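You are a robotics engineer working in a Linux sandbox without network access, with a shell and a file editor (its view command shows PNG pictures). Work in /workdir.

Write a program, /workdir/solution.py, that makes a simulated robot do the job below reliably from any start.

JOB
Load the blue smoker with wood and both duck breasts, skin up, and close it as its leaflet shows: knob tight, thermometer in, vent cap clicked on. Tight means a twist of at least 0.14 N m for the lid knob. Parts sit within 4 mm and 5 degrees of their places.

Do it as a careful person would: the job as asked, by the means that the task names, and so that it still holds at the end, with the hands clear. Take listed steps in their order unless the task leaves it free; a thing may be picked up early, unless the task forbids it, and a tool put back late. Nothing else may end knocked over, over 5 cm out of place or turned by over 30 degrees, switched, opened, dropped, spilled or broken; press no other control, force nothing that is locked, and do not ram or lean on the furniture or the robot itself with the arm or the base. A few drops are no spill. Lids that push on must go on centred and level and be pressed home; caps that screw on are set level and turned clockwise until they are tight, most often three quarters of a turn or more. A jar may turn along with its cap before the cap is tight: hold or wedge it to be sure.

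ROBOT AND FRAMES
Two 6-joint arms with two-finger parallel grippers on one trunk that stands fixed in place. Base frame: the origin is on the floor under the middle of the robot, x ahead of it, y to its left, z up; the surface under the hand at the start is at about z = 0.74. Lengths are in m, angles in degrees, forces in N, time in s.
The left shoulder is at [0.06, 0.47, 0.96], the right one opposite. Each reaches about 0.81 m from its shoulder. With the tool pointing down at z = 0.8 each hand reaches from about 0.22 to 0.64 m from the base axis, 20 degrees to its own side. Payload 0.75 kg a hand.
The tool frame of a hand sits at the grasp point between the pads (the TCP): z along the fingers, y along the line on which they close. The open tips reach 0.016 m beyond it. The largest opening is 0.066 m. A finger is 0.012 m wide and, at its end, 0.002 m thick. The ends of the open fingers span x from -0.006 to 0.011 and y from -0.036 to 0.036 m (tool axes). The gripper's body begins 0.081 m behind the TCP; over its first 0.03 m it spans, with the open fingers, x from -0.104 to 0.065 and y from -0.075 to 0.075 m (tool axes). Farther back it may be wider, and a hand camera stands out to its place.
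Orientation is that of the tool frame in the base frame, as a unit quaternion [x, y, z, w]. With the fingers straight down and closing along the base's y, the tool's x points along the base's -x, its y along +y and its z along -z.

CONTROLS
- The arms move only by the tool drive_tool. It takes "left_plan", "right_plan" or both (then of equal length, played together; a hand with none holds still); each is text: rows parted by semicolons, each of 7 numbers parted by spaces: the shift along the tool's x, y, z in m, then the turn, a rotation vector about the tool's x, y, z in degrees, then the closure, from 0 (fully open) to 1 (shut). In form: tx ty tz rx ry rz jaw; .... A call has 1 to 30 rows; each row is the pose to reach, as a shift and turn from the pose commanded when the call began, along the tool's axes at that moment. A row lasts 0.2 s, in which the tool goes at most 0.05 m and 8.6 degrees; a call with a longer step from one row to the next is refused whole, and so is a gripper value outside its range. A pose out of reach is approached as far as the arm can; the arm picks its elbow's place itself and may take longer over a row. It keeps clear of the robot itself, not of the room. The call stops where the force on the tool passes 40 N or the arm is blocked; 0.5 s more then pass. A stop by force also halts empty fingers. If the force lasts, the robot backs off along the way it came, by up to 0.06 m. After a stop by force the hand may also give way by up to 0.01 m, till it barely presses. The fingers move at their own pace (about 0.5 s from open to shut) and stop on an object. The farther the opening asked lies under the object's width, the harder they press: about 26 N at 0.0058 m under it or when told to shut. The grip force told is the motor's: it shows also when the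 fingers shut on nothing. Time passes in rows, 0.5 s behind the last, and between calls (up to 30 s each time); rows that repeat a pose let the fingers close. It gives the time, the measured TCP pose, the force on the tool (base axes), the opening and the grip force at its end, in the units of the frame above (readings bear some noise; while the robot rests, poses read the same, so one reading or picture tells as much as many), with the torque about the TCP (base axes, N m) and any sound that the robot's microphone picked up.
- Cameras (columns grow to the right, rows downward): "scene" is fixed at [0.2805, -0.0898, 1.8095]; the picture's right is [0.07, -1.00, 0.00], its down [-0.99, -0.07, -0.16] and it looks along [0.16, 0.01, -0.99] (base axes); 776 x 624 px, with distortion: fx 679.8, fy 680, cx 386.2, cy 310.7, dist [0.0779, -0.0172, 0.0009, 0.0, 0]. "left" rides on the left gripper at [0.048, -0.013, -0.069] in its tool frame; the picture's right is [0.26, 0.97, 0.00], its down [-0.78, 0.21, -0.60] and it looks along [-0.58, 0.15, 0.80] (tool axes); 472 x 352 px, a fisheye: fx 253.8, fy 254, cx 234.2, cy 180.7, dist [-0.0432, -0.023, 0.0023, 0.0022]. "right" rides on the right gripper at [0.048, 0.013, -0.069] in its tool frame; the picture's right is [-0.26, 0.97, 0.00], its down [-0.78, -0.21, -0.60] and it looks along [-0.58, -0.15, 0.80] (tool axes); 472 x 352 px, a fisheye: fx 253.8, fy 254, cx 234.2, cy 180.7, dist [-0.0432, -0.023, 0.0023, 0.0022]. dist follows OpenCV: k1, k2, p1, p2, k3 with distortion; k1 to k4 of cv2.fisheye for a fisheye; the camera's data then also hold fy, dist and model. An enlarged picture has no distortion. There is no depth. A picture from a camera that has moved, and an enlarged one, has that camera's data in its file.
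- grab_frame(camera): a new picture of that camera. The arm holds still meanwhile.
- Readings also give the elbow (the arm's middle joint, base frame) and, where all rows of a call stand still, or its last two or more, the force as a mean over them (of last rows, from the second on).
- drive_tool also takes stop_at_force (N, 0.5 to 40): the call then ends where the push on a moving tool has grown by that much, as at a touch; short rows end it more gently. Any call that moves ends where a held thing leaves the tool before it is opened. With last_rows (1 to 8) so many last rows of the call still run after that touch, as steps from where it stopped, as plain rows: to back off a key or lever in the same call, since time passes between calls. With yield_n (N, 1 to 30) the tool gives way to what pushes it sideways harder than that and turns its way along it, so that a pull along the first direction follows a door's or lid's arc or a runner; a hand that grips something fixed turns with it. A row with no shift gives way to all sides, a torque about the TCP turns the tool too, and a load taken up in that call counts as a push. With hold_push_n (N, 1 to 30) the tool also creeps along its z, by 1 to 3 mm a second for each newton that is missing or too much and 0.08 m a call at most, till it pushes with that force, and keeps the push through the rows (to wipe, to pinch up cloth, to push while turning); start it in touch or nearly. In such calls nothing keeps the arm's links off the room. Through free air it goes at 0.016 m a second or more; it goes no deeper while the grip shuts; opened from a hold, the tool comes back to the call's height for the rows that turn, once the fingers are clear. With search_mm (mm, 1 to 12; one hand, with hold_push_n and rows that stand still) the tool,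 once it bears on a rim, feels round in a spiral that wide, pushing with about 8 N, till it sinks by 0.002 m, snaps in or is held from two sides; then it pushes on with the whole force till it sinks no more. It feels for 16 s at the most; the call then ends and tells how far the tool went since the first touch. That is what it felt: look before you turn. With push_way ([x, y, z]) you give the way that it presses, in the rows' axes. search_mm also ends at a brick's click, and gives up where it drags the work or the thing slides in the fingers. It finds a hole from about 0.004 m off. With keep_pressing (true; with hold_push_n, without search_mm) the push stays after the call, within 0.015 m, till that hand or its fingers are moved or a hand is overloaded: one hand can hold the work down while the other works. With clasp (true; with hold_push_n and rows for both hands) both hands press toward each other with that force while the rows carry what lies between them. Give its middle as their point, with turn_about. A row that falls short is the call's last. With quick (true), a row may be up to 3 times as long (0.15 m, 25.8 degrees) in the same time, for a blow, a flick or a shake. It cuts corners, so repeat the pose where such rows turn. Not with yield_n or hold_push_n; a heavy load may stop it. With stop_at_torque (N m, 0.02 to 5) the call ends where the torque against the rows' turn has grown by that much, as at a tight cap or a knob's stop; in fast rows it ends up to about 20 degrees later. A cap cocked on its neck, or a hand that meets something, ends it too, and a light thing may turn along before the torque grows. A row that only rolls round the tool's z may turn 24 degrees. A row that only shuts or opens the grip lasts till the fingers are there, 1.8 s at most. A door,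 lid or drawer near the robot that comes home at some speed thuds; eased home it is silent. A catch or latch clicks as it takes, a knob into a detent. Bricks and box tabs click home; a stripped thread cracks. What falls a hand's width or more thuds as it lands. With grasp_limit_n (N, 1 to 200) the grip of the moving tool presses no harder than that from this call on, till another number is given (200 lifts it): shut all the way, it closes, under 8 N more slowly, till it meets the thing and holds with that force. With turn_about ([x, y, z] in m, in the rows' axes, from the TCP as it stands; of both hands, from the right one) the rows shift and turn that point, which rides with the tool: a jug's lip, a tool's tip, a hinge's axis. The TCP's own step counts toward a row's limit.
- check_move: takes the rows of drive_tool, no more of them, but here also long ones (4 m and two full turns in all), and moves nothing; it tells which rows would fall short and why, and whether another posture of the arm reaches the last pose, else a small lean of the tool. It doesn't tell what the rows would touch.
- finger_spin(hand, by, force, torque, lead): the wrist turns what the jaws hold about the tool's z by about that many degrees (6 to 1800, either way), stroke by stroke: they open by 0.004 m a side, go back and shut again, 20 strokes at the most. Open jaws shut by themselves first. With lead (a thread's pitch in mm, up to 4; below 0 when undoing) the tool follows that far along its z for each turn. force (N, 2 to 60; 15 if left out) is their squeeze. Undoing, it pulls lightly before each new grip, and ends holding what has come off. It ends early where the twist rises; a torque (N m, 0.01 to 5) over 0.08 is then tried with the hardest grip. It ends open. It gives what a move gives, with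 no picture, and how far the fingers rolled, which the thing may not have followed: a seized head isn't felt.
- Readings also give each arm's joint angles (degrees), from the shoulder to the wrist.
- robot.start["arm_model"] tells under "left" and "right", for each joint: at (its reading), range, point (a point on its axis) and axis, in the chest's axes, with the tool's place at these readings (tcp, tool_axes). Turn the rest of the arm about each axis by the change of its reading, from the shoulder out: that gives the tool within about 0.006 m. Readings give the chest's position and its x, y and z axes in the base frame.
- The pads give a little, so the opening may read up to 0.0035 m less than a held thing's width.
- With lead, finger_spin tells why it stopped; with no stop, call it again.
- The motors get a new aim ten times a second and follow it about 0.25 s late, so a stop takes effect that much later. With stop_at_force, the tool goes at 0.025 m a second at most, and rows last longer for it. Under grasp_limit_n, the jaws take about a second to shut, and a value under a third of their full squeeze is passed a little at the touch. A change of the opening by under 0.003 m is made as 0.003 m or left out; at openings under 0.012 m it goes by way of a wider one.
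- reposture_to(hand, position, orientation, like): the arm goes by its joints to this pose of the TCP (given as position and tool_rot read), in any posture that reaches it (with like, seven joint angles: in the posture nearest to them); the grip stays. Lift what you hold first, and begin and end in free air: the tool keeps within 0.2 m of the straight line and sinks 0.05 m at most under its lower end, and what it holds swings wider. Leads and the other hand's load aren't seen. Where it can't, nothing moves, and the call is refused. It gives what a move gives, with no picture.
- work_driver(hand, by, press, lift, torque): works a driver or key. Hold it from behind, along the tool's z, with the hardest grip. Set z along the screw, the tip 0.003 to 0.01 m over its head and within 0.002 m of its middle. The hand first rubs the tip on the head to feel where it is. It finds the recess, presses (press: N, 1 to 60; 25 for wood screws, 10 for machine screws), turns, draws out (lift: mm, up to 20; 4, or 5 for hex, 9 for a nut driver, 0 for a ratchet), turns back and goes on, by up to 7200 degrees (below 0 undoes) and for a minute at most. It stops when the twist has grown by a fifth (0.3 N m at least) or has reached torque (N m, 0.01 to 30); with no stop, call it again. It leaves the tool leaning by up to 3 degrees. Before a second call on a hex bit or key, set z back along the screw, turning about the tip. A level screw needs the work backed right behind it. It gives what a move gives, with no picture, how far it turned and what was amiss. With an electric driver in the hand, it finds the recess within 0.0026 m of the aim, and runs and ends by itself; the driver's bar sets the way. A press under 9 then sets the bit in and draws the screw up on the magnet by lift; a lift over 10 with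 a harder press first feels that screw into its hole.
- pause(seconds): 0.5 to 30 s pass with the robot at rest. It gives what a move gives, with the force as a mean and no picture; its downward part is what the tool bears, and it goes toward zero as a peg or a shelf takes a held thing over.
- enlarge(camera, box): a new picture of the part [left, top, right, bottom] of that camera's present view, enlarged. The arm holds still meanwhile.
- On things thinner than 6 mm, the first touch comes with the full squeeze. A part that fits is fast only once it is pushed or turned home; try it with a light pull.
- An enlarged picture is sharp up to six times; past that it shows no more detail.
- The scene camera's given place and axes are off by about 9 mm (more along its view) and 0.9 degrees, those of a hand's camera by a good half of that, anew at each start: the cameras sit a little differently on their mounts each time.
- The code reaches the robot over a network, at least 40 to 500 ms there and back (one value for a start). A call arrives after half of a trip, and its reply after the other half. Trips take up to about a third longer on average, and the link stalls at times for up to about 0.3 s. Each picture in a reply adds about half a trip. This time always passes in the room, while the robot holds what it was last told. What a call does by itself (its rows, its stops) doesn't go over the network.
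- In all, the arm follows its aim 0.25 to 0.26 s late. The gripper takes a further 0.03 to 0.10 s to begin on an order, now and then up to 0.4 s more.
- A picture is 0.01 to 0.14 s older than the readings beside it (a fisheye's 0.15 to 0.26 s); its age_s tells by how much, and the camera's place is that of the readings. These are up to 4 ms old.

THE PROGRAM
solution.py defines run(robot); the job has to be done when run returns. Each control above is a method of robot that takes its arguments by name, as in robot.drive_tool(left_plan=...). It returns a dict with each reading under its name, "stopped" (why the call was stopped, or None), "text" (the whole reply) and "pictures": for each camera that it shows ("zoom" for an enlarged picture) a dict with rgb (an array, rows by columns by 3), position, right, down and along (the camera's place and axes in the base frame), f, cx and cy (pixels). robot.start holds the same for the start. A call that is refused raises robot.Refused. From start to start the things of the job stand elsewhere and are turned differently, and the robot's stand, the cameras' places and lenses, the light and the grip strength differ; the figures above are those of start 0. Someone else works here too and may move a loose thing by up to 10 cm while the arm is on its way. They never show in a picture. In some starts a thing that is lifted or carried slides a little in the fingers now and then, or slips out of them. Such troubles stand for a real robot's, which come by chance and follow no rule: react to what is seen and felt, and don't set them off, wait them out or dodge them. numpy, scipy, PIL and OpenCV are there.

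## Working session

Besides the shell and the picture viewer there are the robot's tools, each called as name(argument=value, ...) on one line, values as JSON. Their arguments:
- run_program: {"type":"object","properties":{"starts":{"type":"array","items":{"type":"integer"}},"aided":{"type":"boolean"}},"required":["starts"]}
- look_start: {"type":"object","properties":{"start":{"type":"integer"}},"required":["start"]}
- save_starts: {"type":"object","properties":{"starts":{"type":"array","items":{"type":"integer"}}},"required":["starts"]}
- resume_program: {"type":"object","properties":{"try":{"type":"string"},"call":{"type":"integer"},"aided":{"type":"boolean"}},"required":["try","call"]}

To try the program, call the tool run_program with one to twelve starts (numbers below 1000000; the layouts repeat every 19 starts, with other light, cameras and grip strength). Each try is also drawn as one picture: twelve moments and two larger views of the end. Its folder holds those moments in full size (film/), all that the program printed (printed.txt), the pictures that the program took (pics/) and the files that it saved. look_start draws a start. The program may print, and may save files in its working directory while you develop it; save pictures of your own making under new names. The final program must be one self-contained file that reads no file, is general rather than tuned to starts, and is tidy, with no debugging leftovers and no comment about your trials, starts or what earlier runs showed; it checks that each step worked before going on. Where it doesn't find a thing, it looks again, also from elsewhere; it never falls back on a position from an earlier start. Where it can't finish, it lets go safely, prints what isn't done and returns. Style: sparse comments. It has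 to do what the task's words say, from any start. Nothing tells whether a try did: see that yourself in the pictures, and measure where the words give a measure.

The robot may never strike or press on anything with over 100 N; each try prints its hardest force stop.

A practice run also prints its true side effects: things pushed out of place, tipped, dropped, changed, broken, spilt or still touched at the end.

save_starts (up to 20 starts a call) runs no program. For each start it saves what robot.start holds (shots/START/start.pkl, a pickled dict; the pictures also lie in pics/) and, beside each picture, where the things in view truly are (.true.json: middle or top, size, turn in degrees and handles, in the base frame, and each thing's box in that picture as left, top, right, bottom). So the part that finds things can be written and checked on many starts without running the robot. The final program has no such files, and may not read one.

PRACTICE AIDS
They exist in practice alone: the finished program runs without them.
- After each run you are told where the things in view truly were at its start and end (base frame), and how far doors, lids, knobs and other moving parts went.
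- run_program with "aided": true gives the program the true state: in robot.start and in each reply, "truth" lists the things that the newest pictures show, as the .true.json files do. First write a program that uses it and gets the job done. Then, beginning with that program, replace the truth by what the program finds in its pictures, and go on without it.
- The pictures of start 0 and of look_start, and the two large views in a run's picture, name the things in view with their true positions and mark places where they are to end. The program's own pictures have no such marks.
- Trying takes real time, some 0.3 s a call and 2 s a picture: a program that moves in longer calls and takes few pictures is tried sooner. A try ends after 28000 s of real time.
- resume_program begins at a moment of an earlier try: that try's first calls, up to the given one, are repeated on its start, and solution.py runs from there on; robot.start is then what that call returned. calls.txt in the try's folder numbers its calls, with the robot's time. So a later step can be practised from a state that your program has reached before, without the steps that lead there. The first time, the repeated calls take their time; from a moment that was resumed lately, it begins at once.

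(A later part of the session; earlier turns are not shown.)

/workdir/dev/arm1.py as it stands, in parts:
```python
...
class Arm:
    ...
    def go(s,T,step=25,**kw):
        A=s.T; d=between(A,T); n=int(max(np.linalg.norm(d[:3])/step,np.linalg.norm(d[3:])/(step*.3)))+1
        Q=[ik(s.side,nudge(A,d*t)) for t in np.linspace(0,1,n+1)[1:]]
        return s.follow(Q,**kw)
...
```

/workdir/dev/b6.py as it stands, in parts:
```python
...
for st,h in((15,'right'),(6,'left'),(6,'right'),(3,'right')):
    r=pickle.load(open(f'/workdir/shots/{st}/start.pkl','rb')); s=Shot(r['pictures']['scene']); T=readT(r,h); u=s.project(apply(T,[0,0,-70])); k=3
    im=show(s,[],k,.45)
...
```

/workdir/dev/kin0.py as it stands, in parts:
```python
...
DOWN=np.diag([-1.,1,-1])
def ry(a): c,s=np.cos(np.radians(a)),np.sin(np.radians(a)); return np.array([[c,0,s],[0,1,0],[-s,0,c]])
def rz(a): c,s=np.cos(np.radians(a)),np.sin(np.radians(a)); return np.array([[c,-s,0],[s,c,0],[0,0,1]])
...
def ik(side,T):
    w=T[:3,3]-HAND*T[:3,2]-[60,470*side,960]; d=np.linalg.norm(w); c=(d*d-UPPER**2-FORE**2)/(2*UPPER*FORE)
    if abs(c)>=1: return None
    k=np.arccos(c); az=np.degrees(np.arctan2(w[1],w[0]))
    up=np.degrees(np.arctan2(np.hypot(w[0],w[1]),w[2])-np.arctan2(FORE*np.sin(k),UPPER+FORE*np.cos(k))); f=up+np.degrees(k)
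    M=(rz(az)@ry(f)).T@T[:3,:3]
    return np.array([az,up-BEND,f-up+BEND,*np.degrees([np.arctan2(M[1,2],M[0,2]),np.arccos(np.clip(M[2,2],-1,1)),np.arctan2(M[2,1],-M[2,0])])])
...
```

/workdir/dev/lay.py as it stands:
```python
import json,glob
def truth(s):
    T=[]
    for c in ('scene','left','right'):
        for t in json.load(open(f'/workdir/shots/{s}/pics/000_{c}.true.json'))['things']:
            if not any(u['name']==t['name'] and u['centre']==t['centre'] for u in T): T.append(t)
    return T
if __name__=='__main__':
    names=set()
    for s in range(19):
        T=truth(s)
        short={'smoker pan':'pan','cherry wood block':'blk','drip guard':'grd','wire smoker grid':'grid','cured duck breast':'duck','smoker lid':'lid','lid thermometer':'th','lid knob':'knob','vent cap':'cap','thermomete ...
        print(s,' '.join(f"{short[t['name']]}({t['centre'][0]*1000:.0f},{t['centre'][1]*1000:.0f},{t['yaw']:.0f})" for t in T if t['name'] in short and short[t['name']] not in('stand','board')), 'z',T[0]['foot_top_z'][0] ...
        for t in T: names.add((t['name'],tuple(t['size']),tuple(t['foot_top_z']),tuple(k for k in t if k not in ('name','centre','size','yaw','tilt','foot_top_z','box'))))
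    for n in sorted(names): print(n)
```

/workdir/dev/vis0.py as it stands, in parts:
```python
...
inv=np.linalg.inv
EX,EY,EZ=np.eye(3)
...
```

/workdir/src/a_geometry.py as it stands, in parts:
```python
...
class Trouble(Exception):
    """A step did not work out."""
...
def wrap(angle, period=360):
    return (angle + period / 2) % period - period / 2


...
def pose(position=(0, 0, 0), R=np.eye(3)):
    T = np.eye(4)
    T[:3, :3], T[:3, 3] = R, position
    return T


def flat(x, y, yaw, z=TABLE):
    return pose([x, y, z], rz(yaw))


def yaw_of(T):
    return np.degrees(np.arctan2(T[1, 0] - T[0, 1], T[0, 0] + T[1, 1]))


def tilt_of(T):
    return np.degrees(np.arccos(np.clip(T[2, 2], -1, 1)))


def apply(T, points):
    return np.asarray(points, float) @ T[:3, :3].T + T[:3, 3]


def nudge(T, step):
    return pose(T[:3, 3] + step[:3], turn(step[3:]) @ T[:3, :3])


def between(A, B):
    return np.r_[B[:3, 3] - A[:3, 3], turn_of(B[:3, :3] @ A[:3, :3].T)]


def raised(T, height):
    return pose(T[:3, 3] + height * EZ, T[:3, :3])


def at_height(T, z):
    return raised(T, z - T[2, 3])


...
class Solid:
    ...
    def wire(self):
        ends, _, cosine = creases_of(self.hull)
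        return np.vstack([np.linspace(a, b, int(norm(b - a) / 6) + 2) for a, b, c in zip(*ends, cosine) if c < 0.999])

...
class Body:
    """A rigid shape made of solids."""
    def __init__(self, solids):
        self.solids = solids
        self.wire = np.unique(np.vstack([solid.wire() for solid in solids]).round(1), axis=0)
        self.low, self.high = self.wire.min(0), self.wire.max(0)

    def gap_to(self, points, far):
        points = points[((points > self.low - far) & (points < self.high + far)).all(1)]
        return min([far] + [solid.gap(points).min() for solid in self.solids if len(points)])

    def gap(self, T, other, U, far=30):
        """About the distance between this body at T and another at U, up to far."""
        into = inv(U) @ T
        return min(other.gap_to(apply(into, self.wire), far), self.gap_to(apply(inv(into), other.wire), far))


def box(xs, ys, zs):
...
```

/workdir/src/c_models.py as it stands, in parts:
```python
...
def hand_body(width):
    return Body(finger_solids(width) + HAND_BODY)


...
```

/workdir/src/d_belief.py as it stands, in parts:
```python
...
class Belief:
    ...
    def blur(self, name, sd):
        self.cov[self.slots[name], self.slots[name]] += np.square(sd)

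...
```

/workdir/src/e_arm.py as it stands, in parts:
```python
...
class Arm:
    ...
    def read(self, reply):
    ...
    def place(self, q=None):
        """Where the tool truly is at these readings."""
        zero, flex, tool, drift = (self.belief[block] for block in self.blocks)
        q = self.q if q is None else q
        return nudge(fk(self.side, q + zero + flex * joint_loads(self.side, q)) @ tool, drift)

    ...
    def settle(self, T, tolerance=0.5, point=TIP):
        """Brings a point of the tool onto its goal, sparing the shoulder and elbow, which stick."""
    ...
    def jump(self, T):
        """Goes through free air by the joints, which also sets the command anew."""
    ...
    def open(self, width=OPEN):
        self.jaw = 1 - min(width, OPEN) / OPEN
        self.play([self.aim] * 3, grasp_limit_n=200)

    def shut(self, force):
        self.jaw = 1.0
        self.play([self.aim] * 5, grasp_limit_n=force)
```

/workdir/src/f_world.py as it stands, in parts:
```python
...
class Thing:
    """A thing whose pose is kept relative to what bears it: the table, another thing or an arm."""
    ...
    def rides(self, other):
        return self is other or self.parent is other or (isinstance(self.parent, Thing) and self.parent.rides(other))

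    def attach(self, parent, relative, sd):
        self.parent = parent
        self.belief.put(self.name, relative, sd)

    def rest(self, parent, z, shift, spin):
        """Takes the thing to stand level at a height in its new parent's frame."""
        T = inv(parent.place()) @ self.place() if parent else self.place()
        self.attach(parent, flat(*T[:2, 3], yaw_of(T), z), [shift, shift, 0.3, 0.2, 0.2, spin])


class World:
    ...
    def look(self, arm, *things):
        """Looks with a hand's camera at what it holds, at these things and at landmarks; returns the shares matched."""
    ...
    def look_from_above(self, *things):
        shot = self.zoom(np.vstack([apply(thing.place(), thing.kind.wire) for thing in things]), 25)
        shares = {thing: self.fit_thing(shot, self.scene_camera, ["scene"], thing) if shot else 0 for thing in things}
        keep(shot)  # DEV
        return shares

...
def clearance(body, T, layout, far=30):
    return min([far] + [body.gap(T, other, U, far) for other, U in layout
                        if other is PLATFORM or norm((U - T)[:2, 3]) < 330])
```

```bash
cd /workdir; cat > src/h_plan.py <<'E'


# ---------------------------------------------------------------- grasps and places

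class Hold:
    """The tool's pose on a thing, with the fingertips' lowest corner at a point."""

    def __init__(self, point, yaw, lean, tilt, width, room):
        R = rz(yaw) @ rx(tilt) @ ry(-lean) @ DOWN
        self.point = np.add(point, 4.8 * abs(np.sin(np.radians(lean))) * EZ)
        self.T = pose(self.point - R @ TIP, R)
        self.width, self.opening, self.release = width, min(OPEN, width + 2 * room), min(OPEN, width + 9)
        self.cost = (lean / 20) ** 2 + (tilt / 4) ** 2 + (room < 7)
        self.note = yaw, lean, tilt, room  # DEV


def holds(point, widths, lean, tilts=(0,), rooms=(8, 4.5)):
    """Holds for each direction of the closing line in widths, leaning by up to lean."""
    return [Hold(point, yaw, a, tilt, width, room) for yaw, width in widths.items()
            for a in range(-(lean // 10) * 5, lean + 1, 5) for tilt in tilts for room in rooms]


def all_round(width):
    return {yaw: width for yaw in range(0, 360, 15)}


SIDEWAYS = (0, -3, 3, -6, 6)
HOLDS = {
    "block": holds((0, 0, 3.5), {0: 28, 90: 32, 180: 28, 270: 32}, 30),
    "duck": holds((0, 0, 4), {0: 50, 180: 50}, 40, SIDEWAYS),
    "guard": holds((0, 0, 28.5), {90: 12, 270: 12}, 45, SIDEWAYS, (10,)),
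    "grid": holds((0, 0, 10), {0: 3, 180: 3}, 45, SIDEWAYS, (10,)),
    "lid": holds((0, 0, 42), all_round(6), 35, rooms=(10,)),
    "knob": holds((0, 0, 13), all_round(36), 0),
    "cap": holds((0, 0, 5), all_round(24), 0),
    "thermometer": holds((0, 0, 41), all_round(36), 0),
    "stand": holds((0, 0, 18), {0: 44, 180: 44}, 30),
}
for _hold in HOLDS["knob"]:
    _hold.T[:2, 3] = 0
LONG_WALLS = [hold for x in (-66.5, 66.5) for hold in holds((x, 0, 48.5), {90: 3, 270: 3}, 40, SIDEWAYS, (8,))]
SHORT_WALLS = [hold for y in (-101.5, 101.5) for hold in holds((0, y, 42), {0: 3, 180: 3}, 30, SIDEWAYS, (7,))]
BAR_ENDS = [hold for y in (-43, 43) for hold in holds((0, y, 28.5), {90: 12, 270: 12}, 45, SIDEWAYS, (10,))]


def strain(arm, T):
    """What a tool pose costs for being near the end of the arm's reach."""
    q = ik(arm.side, T)
    if q is None or q[2] < 41 or q[4] < 14 or q[4] > 115 or abs(q[5]) > 162:
        return np.inf
    return (max(0, 65 - q[2]) / 12) ** 2 + (max(0, abs(q[5]) - 140) / 15) ** 2 + (max(0, 30 - q[4]) / 10) ** 2


def crowding(T, width, kind, place, layout):
    """What a tool pose costs for being near the thing it takes and those around."""
    hand = hand_body(round(width))
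    gap = clearance(hand, T, layout, 8)
    return np.inf if gap < 2 or hand.gap(T, kind, place, 2) < 1 else (8 - gap) ** 2 / 10


def plan_move(arms, sort, start, goals, before, after, limit=40.0):
    """The cheapest (cost, arm, hold, goal) that takes a thing from start to one of the goals, or None."""
    kind, options, best, picks = KINDS[sort], [], None, {}
    for arm, hold in itertools.product(arms, HOLDS[sort]):
        cost = hold.cost + (strain(arm, start @ hold.T) if start is not None else 0)
        if cost < limit:
            options += [(cost + strain(arm, goal @ hold.T), arm, hold, goal) for goal in goals]
    for cost, arm, hold, goal in sorted(options, key=lambda option: option[0]):
        if cost >= limit:
            break
        if start is not None:
            if hold not in picks:
                picks[hold] = crowding(start @ hold.T, hold.opening, kind, start, before)
            cost += picks[hold]
        if cost < limit:
            cost += crowding(goal @ hold.T, hold.release, kind, goal, after)
        if cost < limit - 0.2 and (start is None or arm.path(raised(start @ hold.T, 70), raised(goal @ hold.T, 70), 60)):
            best, limit = (cost, arm, hold, goal), cost - 0.3
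    return best


def plan_drag(arms, thing, choices, goal, layout):
    """The (arm, hold, pose) that slides a thing farthest toward a goal with the least strain, or None."""
    start, options, best, limit = thing.place(), [], None, np.inf
    way = between(start, goal)
    for arm, hold in itertools.product(arms, choices):
        worst = 0
        for share in np.linspace(0, 1, 13):
            worst = max(worst, strain(arm, nudge(start, share * way) @ hold.T))
            if worst == np.inf:
                break
            pushing = (start[:3, :3] @ hold.point)[:2] @ way[:2] < 0
            if share * norm(way[:2]) > 15 or share == 1:
                options.append((hold.cost + worst + 2 * pushing + 25 * (1 - share), arm, hold, nudge(start, share * way)))
    for cost, arm, hold, end in sorted(options, key=lambda option: option[0]):
        for T in (start, end):
            if cost < limit:
                cost += crowding(T @ hold.T, hold.opening, thing.kind, T, layout)
        if cost < limit:
            best, limit = (arm, hold, end), cost
    return best
E
cat > src/i_hands.py <<'E'


# ---------------------------------------------------------------- handling

class Hands(World):
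    """Taking, carrying, sliding and setting down."""

    def rise(self, arm, z=905):
        here = arm.place()
        for _ in range(3):
            try:
                if here[2, 3] < z - 8:
                    arm.go(at_height(here, z), 20)
                return
            except Stopped:
                if arm.held:
                    raise

    def park_arms(self):
        for arm in self.arms:
            if not arm.parked:
                self.rise(arm)
                arm.jump(pose([50, arm.side * 200, 1030], rz(-arm.side * 90) @ DOWN))
                arm.parked = True

    def confirm(self, arm, thing):
        for doubt in (0.4, 7):
            self.belief.blur(thing.name, [doubt, doubt, 0, 0, 0, doubt])
            if self.look(arm, thing)[thing]:
                return
        raise Trouble(f"the {thing.sort} is not where it was")

    def grasp(self, arm, thing, hold, force=200):
        def aim(height=0.0):
            return raised(thing.place() @ hold.T, height)

        trace("GRASP", thing.name, arm.name, hold.note, thing.place()[:3, 3])  # DEV
        arm.jump(at_height(aim(), max(915, aim(90)[2, 3])))
        arm.open(hold.opening)
        self.look(arm)
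        for height in (55, 22):
            arm.go(aim(height))
            self.confirm(arm, thing)
        arm.go(aim(8), 8)
        arm.settle(aim(8), 0.8)
        arm.go(aim(), 6)
        arm.settle(aim())
        self.look(arm, thing); audit(self, thing, None); trace("  grasp miss", between(aim(), arm.place()))  # DEV
        arm.shut(force)
        if not hold.width - 4 < arm.width < hold.width + 3:
            raise Trouble(f"the fingers closed to {arm.width:.0f} mm on the {thing.sort}")
        relative = inv(arm.place()) @ thing.place()
        relative[1, 3] -= apply(relative, hold.point)[1]
        thing.attach(arm, relative, [0.7, 0.5, 0.7, 1, 1, 1])
        arm.held = thing

    def let_go(self, arm, width, parent, z, shift=2.0, spin=2.0):
        thing = arm.held
        thing.rest(parent, z, shift, spin)
        arm.held = None
        arm.open(width)
        arm.extra[:] = 0

    def check_load(self, arm, hold, *things):
        """Looks at how the held thing sits, and at some other things."""
        thing = arm.held
        if arm.width < hold.width - 4 or arm.width < 1.2:
            raise Trouble(f"the {thing.sort} slipped out")
        for doubt in (1, 4):
            self.belief.blur(thing.name, np.array([0.7, 0.2, 0.7, 1, 1.5, 0.7]) * doubt)
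            if self.look(arm, *things)[thing]:
                return
        raise Trouble(f"the {thing.sort} is not seen in the hand")

    def carry(self, arm, goal):
        """Takes the held thing to a tool pose, as low as what stands on the way allows."""
        thing, start = arm.held, arm.place()
        layout, hand = self.layout(thing), hand_body(round(arm.width))
        for z in max(start[2, 3], goal[2, 3]) + np.arange(0, 150, 12):
            path = arm.path(at_height(start, z), at_height(goal, z))
            tools = [arm.place(q) for q in path or []]
            if path and all(clearance(thing.kind, T @ self.belief[thing.name], layout, 14) >= 14
                            and clearance(hand, T, layout, 14) >= 14 for T in tools):
                if z > start[2, 3] + 2:
                    arm.go(at_height(start, z), 15)
                arm.go(at_height(goal, z), 20)
                if z > goal[2, 3] + 2:
                    arm.go(goal, 12)
                return
        raise Trouble(f"there is no way for the {thing.sort}")

    def hover(self, arm, hold, parent, relative, height):
        """Brings the held thing over its place; returns what gives the tool pose at a height above that."""
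        thing = arm.held

        def aim(above=0.0):
            goal = parent.place() @ relative if parent else relative
            return raised(goal @ inv(self.belief[thing.name]), above)

        arm.go(raised(arm.place(), 22), 8)
        self.check_load(arm, hold)
        self.carry(arm, aim(height))
        for _ in range(3):
            self.check_load(arm, hold, *[parent] * bool(parent))
            audit(self, thing, parent)  # DEV
            miss = between(arm.place(), aim(height))
            if norm(miss[:2]) < 2.5 and norm(miss[3:]) < 1.5:
                break
            arm.go(aim(height), 8)
        return aim

    def lower(self, arm, aim, press=2.0, gap=9):
        """Sets the held thing down and tells how far above its place it came to rest."""
        foot = self.belief[arm.held.name][:3, 3]
        arm.go(aim(gap), 10)
        arm.settle(aim(gap), point=foot)
        arm.go(aim(-press), 4, learn=False)
        trace("  lowered", between(aim(), arm.place()))  # DEV
        return arm.place()[2, 3] - aim()[2, 3]

    def withdraw(self, arm, thing):
        arm.go(raised(arm.place(), 50), 12)
        self.confirm(arm, thing)
        audit(self, thing, thing.parent)  # DEV

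    def set_aside(self, thing, plan):
        _, arm, hold, goal = plan
        self.grasp(arm, thing, hold)
        self.lower(arm, self.hover(arm, hold, None, goal, 22))
        self.let_go(arm, hold.release, None, TABLE)
        self.withdraw(arm, thing)
        self.park_arms()

    def drag(self, thing, choices, goal):
        plan = plan_drag(self.arms, thing, choices, goal, self.layout(thing))
        if not plan:
            raise Trouble(f"no hand can slide the {thing.sort}")
        arm, hold, end = plan
        self.grasp(arm, thing, hold)
        aim = end @ inv(self.belief[thing.name])
        arm.go(aim, 10)
        if norm(between(arm.place(), aim)[:2]) > 3:
            arm.go(aim, 6)
        self.let_go(arm, hold.opening, None, TABLE, 5, 4)
        self.withdraw(arm, thing)
        self.park_arms()
        self.look_from_above(thing)
E
cat > src/k_job.py <<'E'


# ---------------------------------------------------------------- the job

# Each part's bearer, its place there and whether it may be turned half round or any way.
PLACES = {"block 1": ("pan", 0, 56, 3), "block 2": ("pan", 0, 0, 3), "block 3": ("pan", 0, -56, 3),
          "guard": ("pan", 0, 0, 3), "grid": ("pan", 0, 0, 46.5),
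          "duck 1": ("pan", 0, 46.6, 49.5), "duck 2": ("pan", 0, -46.6, 49.5), "lid": ("pan", 0, 0, 55),
          "knob": ("lid", 0, 0, 40), "cap": ("lid", 0, COLLAR, 40), "thermometer": ("lid", 0, GROMMET, 8)}
TURNS = {"block": (0, 180), "guard": (0, 180), "grid": (0, 180), "duck": (0,), "lid": (0,), "thermometer": (0,),
         "knob": range(0, 360, 45), "cap": range(0, 360, 45)}


class Job(Hands):
    def places(self, thing):
        bearer, x, y, z = PLACES[thing.name]
        return self.things[bearer], [flat(x, y, yaw, z) for yaw in TURNS[thing.sort]]

    def choose_bench(self):
        """Picks a place for the pan that both hands reach from above, and the lane that leads there."""
        pan, board = self.things["pan"].place(), self.things["board"]
        x, start = pan[:2, 3]
        y = min(0, start, apply(board.place(), board.kind.wire)[:, 1].min() - 84)
        heading = np.copysign(90, yaw_of(pan))
        self.corner, self.bench = flat(x, y, heading), flat(305, y, heading)
        self.lane = (Body([box((x - 112, x + 112), (y - 80, start), (TABLE, TABLE + 62)),
                           box((182, x), (y - 80, y + 76), (TABLE, TABLE + 62))]), np.eye(4))

    def delivery(self, thing, spot, layout):
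        """What it will cost to bring a thing, or what it bears, from a spot into the smoker."""
        cost, smoker = 0, [(PLATFORM, np.eye(4)), (KINDS["pan"], self.bench)]
        for part in self.things.values():
            if part.name in PLACES and part.rides(thing):
                bearer, goals = self.places(part)
                base = raised(self.bench, 55 * (bearer.sort == "lid"))
                plan = plan_move(self.arms, part.sort, spot @ inv(thing.place()) @ part.place(),
                                 [base @ goal for goal in goals[:3]], layout + smoker, smoker)
                cost += plan[0] if plan else np.inf
        return cost

    def spots(self, thing, layout, rather_not=()):
        """Free spots on the table near the robot with what they cost, the best first."""
        here, found = thing.place(), []
        yaws = {"guard": (0, -90, 90, 180), "stand": (-90,), "grid": (-90, 90)}.get(thing.sort, (yaw_of(here),))
        for x, y, yaw in itertools.product(range(215, 440, 15), range(-500, 460, 15), yaws):
            spot = flat(x, y, yaw)
            outline = apply(spot, thing.kind.wire)
            cost = norm((spot - here)[:2, 3]) / 100 + abs(wrap(yaw - yaw_of(here))) / 90
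            if outline[:, 0].min() > 200 and self.is_bare(outline):
                gap = min(body.gap_to(apply(inv(T), outline), 40) for body, T in layout)
                if gap > 12:
                    cost += sum(3 * (body.gap_to(apply(inv(T), outline), 40) < 22) for body, T in rather_not)
                    found.append((cost + ((40 - gap) / 14) ** 2, spot))
        return [(cost, spot) for cost, spot in sorted(found, key=lambda item: item[0])]

    def plan_aside(self, thing, keep_free, movable=(), reserve=False):
        """The best plan to set a thing aside so that it can be fetched later, or None."""
        layout, best, limit = self.layout(thing, *movable), None, 40
        loose = [(other.kind, other.place()) for other in movable
                 if clearance(other.kind, other.place(), keep_free) > 12]
        for cost, spot in self.spots(thing, layout + keep_free, loose):
            if cost >= limit:
                break
            if clearance(thing.kind, spot, layout + keep_free) < 12:
                continue
            plan = plan_move(self.arms, thing.sort, None if reserve else thing.place(), [spot], layout, layout,
                             limit - cost)
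            if plan:
                cost += plan[0] + self.delivery(thing, spot, layout)
                if cost < limit:
                    best, limit = plan, cost - 1.5
        return best

    def clear_lane(self):
        guard = self.things["guard"]
        small = [thing for thing in self.things.values() if thing.sort in ("stand", "block", "knob")]
        keep_free = [self.lane]
        if clearance(guard.kind, guard.place(), keep_free) < 12:
            plan = self.plan_aside(guard, keep_free, small, True)
            if not plan:
                raise Trouble("there is no room for the guard")
            keep_free.append((guard.kind, plan[3]))
        for thing in sorted(small, key=lambda thing: -thing.kind.size[0]):
            if clearance(thing.kind, thing.place(), keep_free) < 12:
                plan = self.plan_aside(thing, keep_free)
                if not plan:
                    raise Trouble(f"there is no room for the {thing.sort}")
                self.set_aside(thing, plan)
        for thing in (guard, self.things["grid"]):
            for _ in range(4):
                if clearance(thing.kind, thing.place(), [self.lane]) > (12 if thing is guard else 4):
                    break
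                plan = self.plan_aside(thing, [self.lane])
                if plan and plan[0] < 16:
                    self.set_aside(thing, plan)
                else:
                    self.drag(thing, BAR_ENDS, nudge(thing.place(), np.r_[-130, np.zeros(5)]))

    def fetch_pan(self):
        pan = self.things["pan"]
        for _ in range(8):
            x, y = pan.place()[:2, 3]
            if x > 450 and abs(y - self.corner[1, 3]) > 7:
                self.drag(pan, LONG_WALLS, self.corner)
            elif x > self.bench[0, 3] + 15:
                self.drag(pan, SHORT_WALLS, self.bench)
            else:
                return
        raise Trouble("the pan could not be pulled near")

    def plan_part(self, thing):
        bearer, goals = self.places(thing)
        layout = self.layout(thing)
        plan = plan_move(self.arms, thing.sort, thing.place(), [bearer.place() @ goal for goal in goals], layout, layout)
        if not plan:
            raise Trouble(f"no hand can bring the {thing.sort}")
        return plan[1], plan[2], bearer, inv(bearer.place()) @ plan[3]

    def load(self, thing):
        arm, hold, bearer, goal = self.plan_part(thing)
        self.grasp(arm, thing, hold, 5 if thing.sort == "duck" else 200)
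        aim = self.hover(arm, hold, bearer, goal, (78 if bearer.sort == "pan" else 68) - goal[2, 3])
        self.lower(arm, aim)
        self.let_go(arm, hold.release, bearer, goal[2, 3])
        self.withdraw(arm, thing)
        self.park_arms()
E
cat > dev/devpre.py <<'E'
import pickle, time, os
np.set_printoptions(precision=1, suppress=True, linewidth=200)
DBG = []; _N = [0]; _TRUTH = []; _T0 = time.time()
NAMES={'smoker pan':'pan','cherry wood block':'block','drip guard':'guard','wire smoker grid':'grid','cured duck breast':'duck','smoker lid':'lid','lid thermometer':'thermometer','lid knob':'knob','vent cap':'cap','thermometer stand':'stand','narrow meat board':'board'}
_CALLS = [0]
def trace(*a):
    with open('trace.txt', 'a') as f: print(_CALLS[0], *a, file=f)
def brief(r):
    t = r['text'].split('\n'); i = [k for k, l in enumerate(t) if l.startswith('chest axes')]
    return ' | '.join(l for l in (t[i[0] + 1:] if i else t) if not l.startswith(('truth', 'stops so far')))[:400]
def mark(shot):
    _N[0] += 1; shot.n = _N[0]; return _N[0]
def keep(shot):
    if shot is None: return
    pickle.dump(dict(lens=shot.lens, T=shot.T, free=np.packbits(shot.free), dbg=[(u, w) for s, u, w in DBG if s is shot], truth=list(_TRUTH), state=getattr(shot, 'state', None)), open('shot%03d.pkl' % shot.n, 'wb')); DBG.clear()
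def tpose(t): return flat(t['centre'][0]*1000, t['centre'][1]*1000, t['yaw'], t['foot_top_z'][0]*1000)
def true_of(thing):
    c = [t for t in _TRUTH if NAMES.get(t['name']) == thing.sort]
    return min(c, key=lambda t: norm(np.array(t['centre'][:2]) * 1000 - thing.place()[:2, 3])) if c else None
def audit(world, thing, other):
    mid = lambda t: apply(t.place(), [0, 0, t.kind.size[2] / 2])
    a = true_of(thing); b = true_of(other) if isinstance(other, Thing) else None
    if not a: return
    e = mid(thing) - np.array(a['centre']) * 1000; dy = yaw_of(thing.place()) - a['yaw']; rel = ''
    if b:
        e = e - (mid(other) - np.array(b['centre']) * 1000); dy -= yaw_of(other.place()) - b['yaw']
        rel = 'true rel %s yaw %.1f' % (rz(-b['yaw']) @ (np.array(a['centre']) - b['centre']) * 1000 + [0, 0, (other.kind.size[2] - thing.kind.size[2]) / 2], wrap(a['yaw'] - b['yaw']))
    trace('  AUDIT', thing.name, 'vs', other.name if b else 'world', 'err', e, 'yaw %.1f' % wrap(dy, 180), 'tilt est %.1f true' % tilt_of(thing.place()), a['tilt'], rel)
class Spy:
    def __init__(s, robot): s.robot = robot; s.start = robot.start; s.Refused = robot.Refused; _TRUTH[:] = robot.start.get('truth', [])
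    def __getattr__(s, name):
        def call(**k):
            r = getattr(s.robot, name)(**k); _CALLS[0] += 1
            if 'truth' in r and r.get('pictures'): _TRUTH[:] = r['truth']
            return r
        return call
def seed_truth(job, truth, noise=0):
    count = {}
    for t in truth:
        sort = NAMES.get(t['name'])
        if not sort: continue
        count[sort] = count.get(sort, 0) + 1
        name = f'{sort} {count[sort]}' if sort in ('block', 'duck') else sort
        th = job.things[name] = Thing(job.belief, name, sort); th.attach(None, tpose(t), [1.5, 1.5, .3, .1, .1, 1.5])
    if 'board' not in job.things:
        a, b = (job.things[f'duck {k}'].place() for k in (1, 2)); m = (a + b)[:3, 3] / 2; d = (a - b)[:2, 3] * np.sign(b[1, 3] - a[1, 3])
        th = job.things['board'] = Thing(job.belief, 'board', 'board'); th.attach(None, flat(m[0], m[1], np.degrees(np.arctan2(d[1], d[0]))), [1.5, 1.5, .3, .1, .1, 1.5])
    for n in ('cap', 'thermometer'):
        th = job.things[n]; th.rest(job.things['stand'], th.place()[2, 3] - TABLE, .7, 1)
def save_state(job, name):
    d = {k: v for k, v in job.__dict__.items()}; r = job.robot
    job.robot = None
    for a in job.arms: a.robot = None
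    pickle.dump(job.__dict__ | {'shot': None}, open(name, 'wb')) if 0 else None
    job.robot = r
    for a in job.arms: a.robot = r
E
cat > dev/dry.py <<'E'
# planner dry run on the 19 layouts
from lib import *
exec(open('/workdir/dev/devpre.py').read())
from lay import truth
trace=lambda *a:None
class R: pass
class Dry(Job):
    def is_bare(s,o): return o[:,1].max()<s.edge-10 and not ((o[:,0]>405)&(o[:,1]<s.py-375)).any() and o[:,1].min()>s.ymin
    def set_aside(s,t,plan):
        c,arm,hold,goal=plan; s.out.append(f"{t.name}>{arm.name[0]}{hold.note[:3]}({goal[0,3]:.0f},{goal[1,3]:.0f},{yaw_of(goal):.0f})c{c:.0f}"); t.attach(None,goal,[1]*6)
    def drag(s,t,ch,goal):
        p=plan_drag(s.arms,t,ch,goal,s.layout(t))
        if not p: raise Trouble('drag '+t.name)
        arm,hold,end=p; s.out.append(f"drag {t.name} {arm.name[0]}{hold.note[:3]}({end[0,3]:.0f},{end[1,3]:.0f})"); t.attach(None,end,[1]*6)
    def load(s,t):
        arm,hold,b,goal=s.plan_part(t); s.out.append(f"{t.name[:2]}:{arm.name[0]}{hold.note[1:3]}{ik(arm.side,t.place()@hold.T)[2]:.0f}/{ik(arm.side,b.place()@goal@hold.T)[2]:.0f}"); t.attach(b,goal,[1]*6)
for st in (map(int,sys.argv[1:]) if sys.argv[1:] else range(19)):
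    r=R(); r.start=pickle.load(open(f'/workdir/shots/{st}/start.pkl','rb')); j=Dry(r); seed_truth(j,truth(st)); j.out=[]; t0=time.time()
    j.edge=j.things['lid'].place()[1,3]+85; j.py=j.things['pan'].place()[1,3]; j.ymin=-300 if st==6 else -600
    try:
        j.choose_bench(); j.clear_lane(); j.fetch_pan()
        for n in PLACES: j.load(j.things[n])
    except Trouble as e: j.out.append('!!! '+str(e))
    print(st,'%.0fs'%(time.time()-t0),' '.join(j.out).replace(', ',','))
E
cd dev; timeout 550 python3 dry.py 0 3 6; python3 - <<'E'
import pickle
print({tuple(pickle.load(open(f'/workdir/shots/{s}/start.pkl','rb'))['chest position']) for s in range(19)})
E
```

```text
0 3s block 1>r(270,0,0)(305,10,-79)c0 drag pan r(90,30,0)(594,-124) drag pan r(180,5,0)(329,-124) drag pan r(180,-5,6)(313,-124) !!! no hand can bring the block
3 1s drag pan l(90,40,-3)(587,-31) drag pan r(0,-15,0)(328,-31) drag pan r(0,-10,0)(305,-31) bl:r(0,0)104/68 !!! no hand can bring the block
6 2s drag pan l(90,35,0)(589,0) drag pan l(0,30,0)(352,0) drag pan l(0,-5,-3)(321,0) !!! drag pan
{(-0.0001, 0.0001, 0.9601), (0.0001, -0.0001, 0.9601), (0.0, -0.0, 0.9601), (-0.0001, 0.0002, 0.96), (0.0001, -0.0003, 0.9599), (-0.0002, -0.0001, 0.96), (-0.0001, 0.0, 0.9599), (-0.0001, -0.0002, 0.96), (0.0001, 0.0, 0.9598), (-0.0002, -0.0001, 0.9601), (0.0001, 0.0, 0.9599), (0.0, -0.0001, 0.96), (0.0001, 0.0, 0.96), (-0.0001, 0.0, 0.9601), (-0.0001, 0.0001, 0.96), (0.0, -0.0, 0.96)}
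```

```bash
cd /workdir; python3 - <<'E'
p='src/a_geometry.py'; s=open(p).read()
s=s.replace('''        self.low, self.high = self.wire.min(0), self.wire.max(0)
''','''        self.low, self.high = self.wire.min(0), self.wire.max(0)
        self.middle, self.radius = (self.low + self.high) / 2, norm(self.high - self.low) / 2
''')
s=s.replace('''        into = inv(U) @ T
        return min(other''','''        into = inv(U) @ T
        if norm(apply(into, self.middle) - other.middle) > self.radius + other.radius + far:
            return far
        return min(other''')
open(p,'w').write(s)
p='src/f_world.py'; s=open(p).read()
s=s.replace('''    return min([far] + [body.gap(T, other, U, far) for other, U in layout
                        if other is PLATFORM or norm((U - T)[:2, 3]) < 330])''','''    return min([far] + [body.gap(T, other, U, far) for other, U in layout])''')
open(p,'w').write(s)
E
cd dev; timeout 550 python3 dry.py 0 3 6
```

```text
0 4s stand>r(0,0,0)(305,-275,-90)c0 block 1>r(270,0,0)(305,10,-79)c0 guard>r(270,-20,0)(335,-470,0)c1 drag pan r(90,30,0)(594,-124) drag pan r(180,5,0)(329,-124) drag pan r(0,0,0)(305,-124) bl:r(0,0)66/93 bl:r(0,0)104/102 bl:r(0,0)99/110 gu:r(0,0)137/102 gr:r(0,0)60/101 du:l(35,-3)102/56 du:l(20,3)76/58 li:l(25,0)64/56 kn:r(0,0)119/99 ca:r(0,0)131/109 th:r(0,0)126/85
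3 6s stand>r(180,0,0)(305,-200,-90)c0 block 2>l(0,15,0)(320,100,-69)c1 guard>r(90,30,0)(335,-485,180)c3 drag pan l(90,40,-3)(587,-31) drag pan r(0,-15,0)(328,-31) drag pan r(0,-10,0)(305,-31) bl:r(0,0)104/68 bl:l(5,0)99/64 bl:r(0,0)92/87 gu:r(0,0)137/78 gr:r(-10,3)57/63 du:l(10,0)116/60 du:l(0,0)82/64 li:l(10,0)66/66 kn:r(0,0)137/75 ca:r(0,0)120/86 th:r(0,0)114/58
6 8s stand>r(180,15,0)(275,-155,-90)c1 block 1>r(0,0,0)(425,-125,80)c0 block 2>l(90,0,0)(425,115,125)c0 guard>l(90,45,-3)(290,190,0)c12 drag grid r(270,-15,0)(476,-142) drag grid r(90,0,0)(357,-142) drag grid r(90,-20,0)(238,-142) !!! drag grid
```

```bash
cd /workdir; python3 - <<'E'
p='src/k_job.py'; s=open(p).read()
s=s.replace('''        pan, board = self.things["pan"].place(), self.things["board"]
        x, start = pan[:2, 3]
        y = min(0, start, apply(board.place(), board.kind.wire)[:, 1].min() - 84)
''','''        pan = self.things["pan"].place()
        board, grid = (apply(thing.place(), thing.kind.wire)[:, 1] for thing in map(self.things.get, ("board", "grid")))
        x, start = pan[:2, 3]
        y = min(np.clip(grid.max() + 86, 0, 25), start, board.min() - 84)
''')
s=s.replace('''                if plan and plan[0] < 16:
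                    self.set_aside(thing, plan)
                else:
''','''                if plan and (plan[0] < 9 or thing is not guard):
                    self.set_aside(thing, plan)
                elif thing is not guard:
                    raise Trouble("there is no room for the grid")
                else:
''')
open(p,'w').write(s)
E
cat > dev/main_a.py <<'E'

class DevJob(Job):
    def is_bare(s,o): return o[:,1].max()<s.edge-10 and not ((o[:,0]>405)&(o[:,1]<s.py-375)).any() and o[:,1].min()>-520
def run(robot):
    robot=Spy(robot); j=DevJob(robot)
    j.park_arms(); r=robot.grab_frame(camera='scene'); T=list(r['truth'])
    T+=[t for t in robot.start['truth'] if not any(u['name']==t['name'] and norm(np.subtract(u['centre'],t['centre']))<.01 for u in T)]
    seed_truth(j,T)
    j.edge=j.things['lid'].place()[1,3]+85; j.py=j.things['pan'].place()[1,3]
    for n in ('pan','lid','guard','stand'): j.look_from_above(j.things[n])
    try:
        j.choose_bench(); j.clear_lane(); j.fetch_pan()
        for n in PLACES: j.load(j.things[n])
    except Trouble as e: print('!!!',e); trace('!!!',e)
E
cat > dev/build.sh <<'E'
#!/bin/bash
# build.sh [dev main]  -> solution.py ; without argument the final file
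cd /workdir
if [ -n "$1" ]; then cat src/[a-y]_*.py dev/devpre.py dev/$1 > solution.py; else cat src/[a-z]_*.py | grep -v '# DEV$' > solution.py; fi
python3 -c "import ast;ast.parse(open('/workdir/solution.py').read())" && wc -l solution.py
E
chmod +x dev/build.sh; dev/build.sh main_a.py; cd dev; timeout 550 python3 dry.py | sed 's/ bl:.* gu:/ gu:/' | cut -c1-420
```

```text
1323 solution.py
0 4s stand>r(0,0,0)(305,-275,-90)c0 block 1>r(270,0,0)(305,10,-79)c0 guard>r(270,-20,0)(335,-470,0)c1 drag pan r(90,30,0)(594,-124) drag pan r(180,5,0)(329,-124) drag pan r(0,0,0)(305,-124) gu:r(0,0)137/102 gr:r(0,0)60/101 du:l(35,-3)102/56 du:l(20,3)76/58 li:l(25,0)64/56 kn:r(0,0)119/99 ca:r(0,0)131/109 th:r(0,0)126/85
1 9s stand>r(0,0,0)(380,-500,-90)c0 block 1>r(0,20,0)(305,100,79)c3 guard>r(90,30,0)(305,-365,-90)c7 drag pan l(90,40,-6)(591,-40) drag pan r(90,30,0)(591,-50) drag pan r(0,-15,0)(329,-50) drag pan r(0,-5,0)(305,-50) gu:r(0,0)138/84 gr:r(0,0)67/83 du:l(15,0)105/60 du:l(5,0)85/64 li:l(10,0)61/61 kn:r(0,0)129/81 ca:r(0,0)126/91 th:r(0,0)127/65
2 3s stand>r(0,0,0)(365,-185,-90)c0 block 1>r(90,0,0)(230,-215,99)c0 guard>r(90,40,0)(290,175,0)c4 drag pan l(90,40,-6)(603,-27) drag pan r(180,25,3)(330,-27) drag pan r(0,-10,0)(305,-27) gu:l(-5,0)119/63 gr:r(0,0)73/76 du:l(10,0)106/61 du:l(0,0)77/65 li:l(-15,0)62/56 kn:r(0,0)131/74 ca:r(0,0)107/85 th:r(0,0)101/57
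3 6s stand>r(180,0,0)(305,-200,-90)c0 block 2>l(0,15,0)(320,100,-69)c1 guard>r(90,30,0)(335,-485,180)c3 drag pan l(90,40,-3)(587,-31) drag pan r(0,-15,0)(328,-31) drag pan r(0,-10,0)(305,-31) gu:r(0,0)137/78 gr:r(-10,3)57/63 du:l(10,0)116/60 du:l(0,0)82/64 li:l(10,0)66/66 kn:r(0,0)137/75 ca:r(0,0)120/86 th:r(0,0)114/58
4 16s stand>r(0,0,0)(425,-200,-90)c0 block 1>l(90,0,0)(335,85,-20)c0 block 2>r(180,15,0)(380,-440,-132)c2 block 3>r(0,30,0)(320,-485,55)c5 guard>r(90,0,0)(305,-275,0)c0 !!! there is no room for the grid
5 10s stand>l(0,15,0)(335,220,-90)c1 block 3>l(0,0,0)(260,130,-24)c0 drag guard r(90,35,3)(482,-48) guard>r(270,-10,0)(305,-335,-90)c3 drag pan l(90,40,-3)(599,0) drag pan l(0,30,0)(354,0) drag pan l(0,25,0)(305,0) gu:r(0,0)136/68 gr:r(-20,3)58/92 du:l(5,0)108/64 du:l(0,0)84/75 li:l(5,0)65/71 kn:r(0,0)112/65 ca:l(0,0)112/76 th:l(0,0)118/45
6 7s stand>l(180,-10,0)(320,385,-90)c1 block 1>r(0,0,0)(275,-125,80)c0 block 2>l(90,10,0)(245,370,125)c0 drag guard l(90,40,0)(478,16) guard>l(270,-20,3)(290,220,180)c2 drag pan l(90,35,0)(589,11) drag pan l(0,25,-3)(329,11) drag pan l(180,-15,0)(305,11) gu:l(0,0)122/72 gr:r(25,-6)44/94 du:l(5,0)117/68 du:l(0,0)101/78 li:l(0,0)64/70 kn:r(0,0)115/61 ca:l(0,0)136/79 th:l(0,0)138/50
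7 7s stand>r(0,-5,0)(380,-395,-90)c0 knob>r(60,0,0)(290,-155,-139)c0 block 1>r(180,-10,0)(290,-380,112)c0 guard>r(90,35,0)(305,-260,-90)c5 drag pan l(90,40,-6)(596,-35) drag pan r(0,-15,0)(329,-35) drag pan r(0,-10,0)(305,-35) gu:r(0,0)126/79 gr:r(-10,3)56/64 du:l(-10,0)111/61 du:l(0,0)81/62 li:l(10,0)61/65 kn:r(0,0)111/76 ca:r(0,0)126/87 th:r(0,0)124/60
8 6s stand>r(0,0,0)(425,-275,-90)c0 block 1>r(180,0,0)(320,10,2)c1 block 2>r(270,-5,0)(260,-260,157)c0 block 3>r(90,5,0)(245,10,43)c0 guard>r(270,-15,0)(335,-455,0)c1 drag pan r(90,30,0)(586,-122) drag pan r(180,0,0)(328,-122) drag pan r(0,0,0)(305,-122) gu:r(0,0)137/101 gr:r(0,0)62/100 du:l(35,-3)106/57 du:r(-15,0)52/120 li:l(30,0)62/65 kn:r(0,0)125/99 ca:r(0,0)107/108 th:r(0,0)103/84
9 7s stand>l(0,5,0)(260,220,-90)c0 knob>r(195,0,0)(245,-140,-60)c0 block 1>r(0,0,0)(425,-140,140)c0 block 2>l(90,0,0)(275,130,137)c0 drag guard r(90,40,3)(452,-1) guard>r(90,30,0)(305,-275,-90)c3 drag pan l(90,35,0)(587,1) drag pan l(0,25,3)(352,1) drag pan l(0,20,0)(305,1) gu:r(0,0)128/68 gr:r(-20,3)50/92 du:l(5,0)119/65 du:l(0,0)110/75 li:l(5,0)65/70 kn:r(0,0)114/65 ca:l(0,0)123/77 th:l(0,0)130/45
10 7s stand>l(0,0,0)(260,160,-90)c0 block 1>r(0,20,0)(410,-125,74)c2 drag guard l(90,35,-3)(469,24) guard>l(270,-20,0)(320,340,180)c1 drag pan l(90,35,0)(593,17) drag pan l(0,25,-3)(329,17) drag pan l(180,-15,0)(305,17) gu:l(0,0)133/74 gr:r(35,-3)44/99 du:l(0,0)108/64 du:l(0,0)91/80 li:l(5,0)65/77 kn:r(0,0)110/58 ca:l(0,0)111/82 th:l(0,0)119/53
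11 4s stand>r(0,-5,0)(260,-215,-90)c0 block 1>r(90,-10,0)(395,-185,-174)c0 block 2>r(0,0,0)(335,-185,-4)c0 guard>r(90,35,0)(275,160,0)c4 drag pan l(90,40,-3)(596,-33) drag pan r(90,35,0)(596,-52) drag pan r(0,-15,0)(329,-52) drag pan r(0,-5,0)(305,-52) gu:l(-15,0)102/59 gr:r(0,0)69/83 du:l(-15,0)109/61 du:l(5,0)81/63 li:l(10,0)62/60 kn:r(0,0)137/81 ca:r(0,0)129/92 th:r(0,0)123/65
12 8s stand>r(180,25,0)(335,-155,-90)c2 block 1>r(0,0,0)(410,-125,169)c0 drag guard l(90,40,-3)(474,16) guard>l(270,-20,3)(260,265,180)c2 drag pan l(90,40,-3)(605,0) drag pan l(0,30,0)(355,0) drag pan l(0,25,0)(305,0) gu:l(0,0)134/68 gr:r(30,-3)47/100 du:l(5,0)125/65 du:l(0,0)103/75 li:l(5,0)66/72 kn:l(0,0)106/65 ca:r(0,0)107/77 th:r(0,0)100/45
13 5s stand>l(0,0,0)(290,160,-90)c0 knob>r(45,0,0)(260,-140,-124)c0 drag guard l(90,40,-3)(459,12) guard>r(90,30,0)(305,-335,-90)c4 drag pan l(90,40,-3)(604,0) drag pan l(0,30,0)(355,0) drag pan l(0,25,0)(305,0) gu:r(0,0)136/68 gr:r(25,-6)42/97 du:l(5,0)122/64 du:l(0,0)102/75 li:l(5,0)66/71 kn:r(0,0)112/65 ca:l(0,0)107/77 th:l(0,0)116/45
14 6s stand>l(0,0,0)(260,190,-90)c0 knob>r(0,0,0)(275,-140,84)c0 block 2>r(90,10,0)(425,-125,-65)c0 drag guard l(90,35,-3)(455,6) guard>r(90,30,0)(305,-365,-90)c5 drag pan l(90,40,0)(603,3) drag pan l(0,30,0)(355,3) drag pan l(0,20,0)(305,3) gu:r(0,0)138/67 gr:r(-20,3)56/92 du:l(5,0)118/65 du:l(0,0)106/76 li:l(0,0)66/67 kn:r(0,0)110/64 ca:l(0,0)117/78 th:l(0,0)125/46
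15 5s stand>r(180,5,0)(425,-245,-90)c0 knob>r(0,0,0)(275,-200,-32)c0 block 2>r(180,15,0)(305,70,-89)c1 guard>r(90,35,0)(335,-470,180)c5 drag pan l(90,40,-6)(599,-30) drag pan r(90,35,0)(599,-62) drag pan r(0,-15,0)(330,-62) drag pan r(0,-5,0)(305,-62) gu:r(0,0)137/87 gr:r(-15,3)57/103 du:l(-15,0)119/57 du:l(10,0)88/66 li:l(15,0)66/65 kn:r(0,0)122/84 ca:r(0,0)103/95 th:r(0,0)98/69
16 9s stand>l(180,-10,0)(290,175,-90)c0 knob>l(0,0,0)(275,280,68)c0 block 1>r(0,0,0)(425,-110,129)c0 block 2>r(0,0,0)(335,-305,4)c0 drag guard l(90,40,-3)(470,13) guard>r(90,30,3)(305,-200,-90)c4 drag pan l(90,40,0)(606,18) drag pan l(0,30,0)(355,18) drag pan l(180,-15,0)(305,18) bl:r(10,0)87/58 bl:r(0,0)127/63 !!! no hand can bring the block
17 5s stand>r(180,5,0)(260,55,-90)c0 block 1>r(0,0,0)(275,-230,10)c0 block 3>r(90,0,0)(335,-230,41)c0 guard>r(90,25,3)(335,-470,0)c5 drag pan l(90,40,-3)(608,-12) drag pan r(90,40,0)(608,-101) drag pan r(0,-10,0)(330,-101) drag pan r(0,0,0)(305,-101) gu:r(0,0)137/97 gr:r(-15,3)51/80 du:l(30,-3)119/59 du:r(-15,0)61/116 li:l(20,0)69/58 kn:r(0,0)113/94 ca:r(0,0)65/103 th:r(0,0)46/79
18 3s stand>r(180,0,0)(260,10,-90)c0 block 3>r(0,0,0)(425,-275,137)c0 guard>r(270,-20,0)(305,-410,0)c1 drag pan r(90,30,0)(587,-144) drag pan r(180,0,0)(328,-144) drag pan r(0,0,0)(305,-144) gu:r(0,0)142/106 gr:r(0,0)65/105 !!! no hand can bring the duck
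```

run_program(starts=[0], aided=true)

```text
start 0: the program ran to its end; ended at 511 s after 312 calls; force stops 1, the hardest at 41 N; side effects: sm rack is still touched; picture: runs/013_start0/film.png
truly, at the start (base frame, m): smoker pan middle [0.594, -0.033, 0.771], turned -82.0 degrees; cherry wood block middle [0.305, -0.028, 0.748], turned -79.0 degrees; cherry wood block middle [0.445, -0.31, 0.748], turned 103.0 degrees; cherry wood block middle [0.44, -0.25, 0.748], turned 71.0 degrees; drip guard middle [0.597, -0.188, 0.758], turned -90.0 degrees; wire smoker grid middle [0.6, -0.352, 0.755], turned -81.0 degrees; cured duck breast middle [0.428, 0.173, 0.761], turned -94.0 degrees; cured duck breast middle [0.424, 0.029, 0.761], turned -90.0 degrees; smoker lid middle [0.596, 0.158, 0.766], turned -86.0 degrees; lid thermometer middle [0.384, -0.121, 0.772], turned -70.0 degrees; lid knob middle [0.378, -0.308, 0.754], turned 99.0 degrees; vent cap middle [0.397, -0.159, 0.788], turned 110.0 degrees; thermometer stand middle [0.39, -0.138, 0.76], turned -70.0 degrees; narrow meat board middle [0.426, 0.101, 0.744], turned -92.0 degrees; smoked duck chunk middle [0.449, -0.474, 0.762], turned 99.0 degrees
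truly, at the end (base frame, m): smoker pan middle [0.306, -0.127, 0.771], turned -89.0 degrees; cherry wood block middle [0.364, -0.127, 0.752], turned -86.0 degrees; cherry wood block middle [0.308, -0.127, 0.752], turned 93.0 degrees; cherry wood block middle [0.251, -0.128, 0.752], turned 92.0 degrees; drip guard middle [0.308, -0.125, 0.762], turned -90.0 degrees; wire smoker grid middle [0.308, -0.125, 0.817], turned 90.0 degrees; cured duck breast middle [0.428, 0.173, 0.761], turned -94.0 degrees; cured duck breast middle [0.424, 0.029, 0.761], turned -90.0 degrees; smoker lid middle [0.596, 0.158, 0.766], turned -86.0 degrees; lid thermometer middle [0.304, -0.258, 0.772], turned -90.0 degrees; lid knob middle [0.378, -0.308, 0.754], turned 99.0 degrees; vent cap middle [0.304, -0.298, 0.788], turned 90.0 degrees; thermometer stand middle [0.304, -0.276, 0.76], turned -90.0 degrees; narrow meat board middle [0.426, 0.101, 0.744], turned -92.0 degrees; smoked duck chunk middle [0.449, -0.474, 0.762], turned 99.0 degrees; smoked duck chunk middle [0.523, -0.474, 0.762], turned 90.0 degrees
!!! the right arm stopped: stopped in row 7 (right hand): the force on the tool passed its limit at 41 N (the readings are from after the stop); the commanded pose is now the measured one
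```

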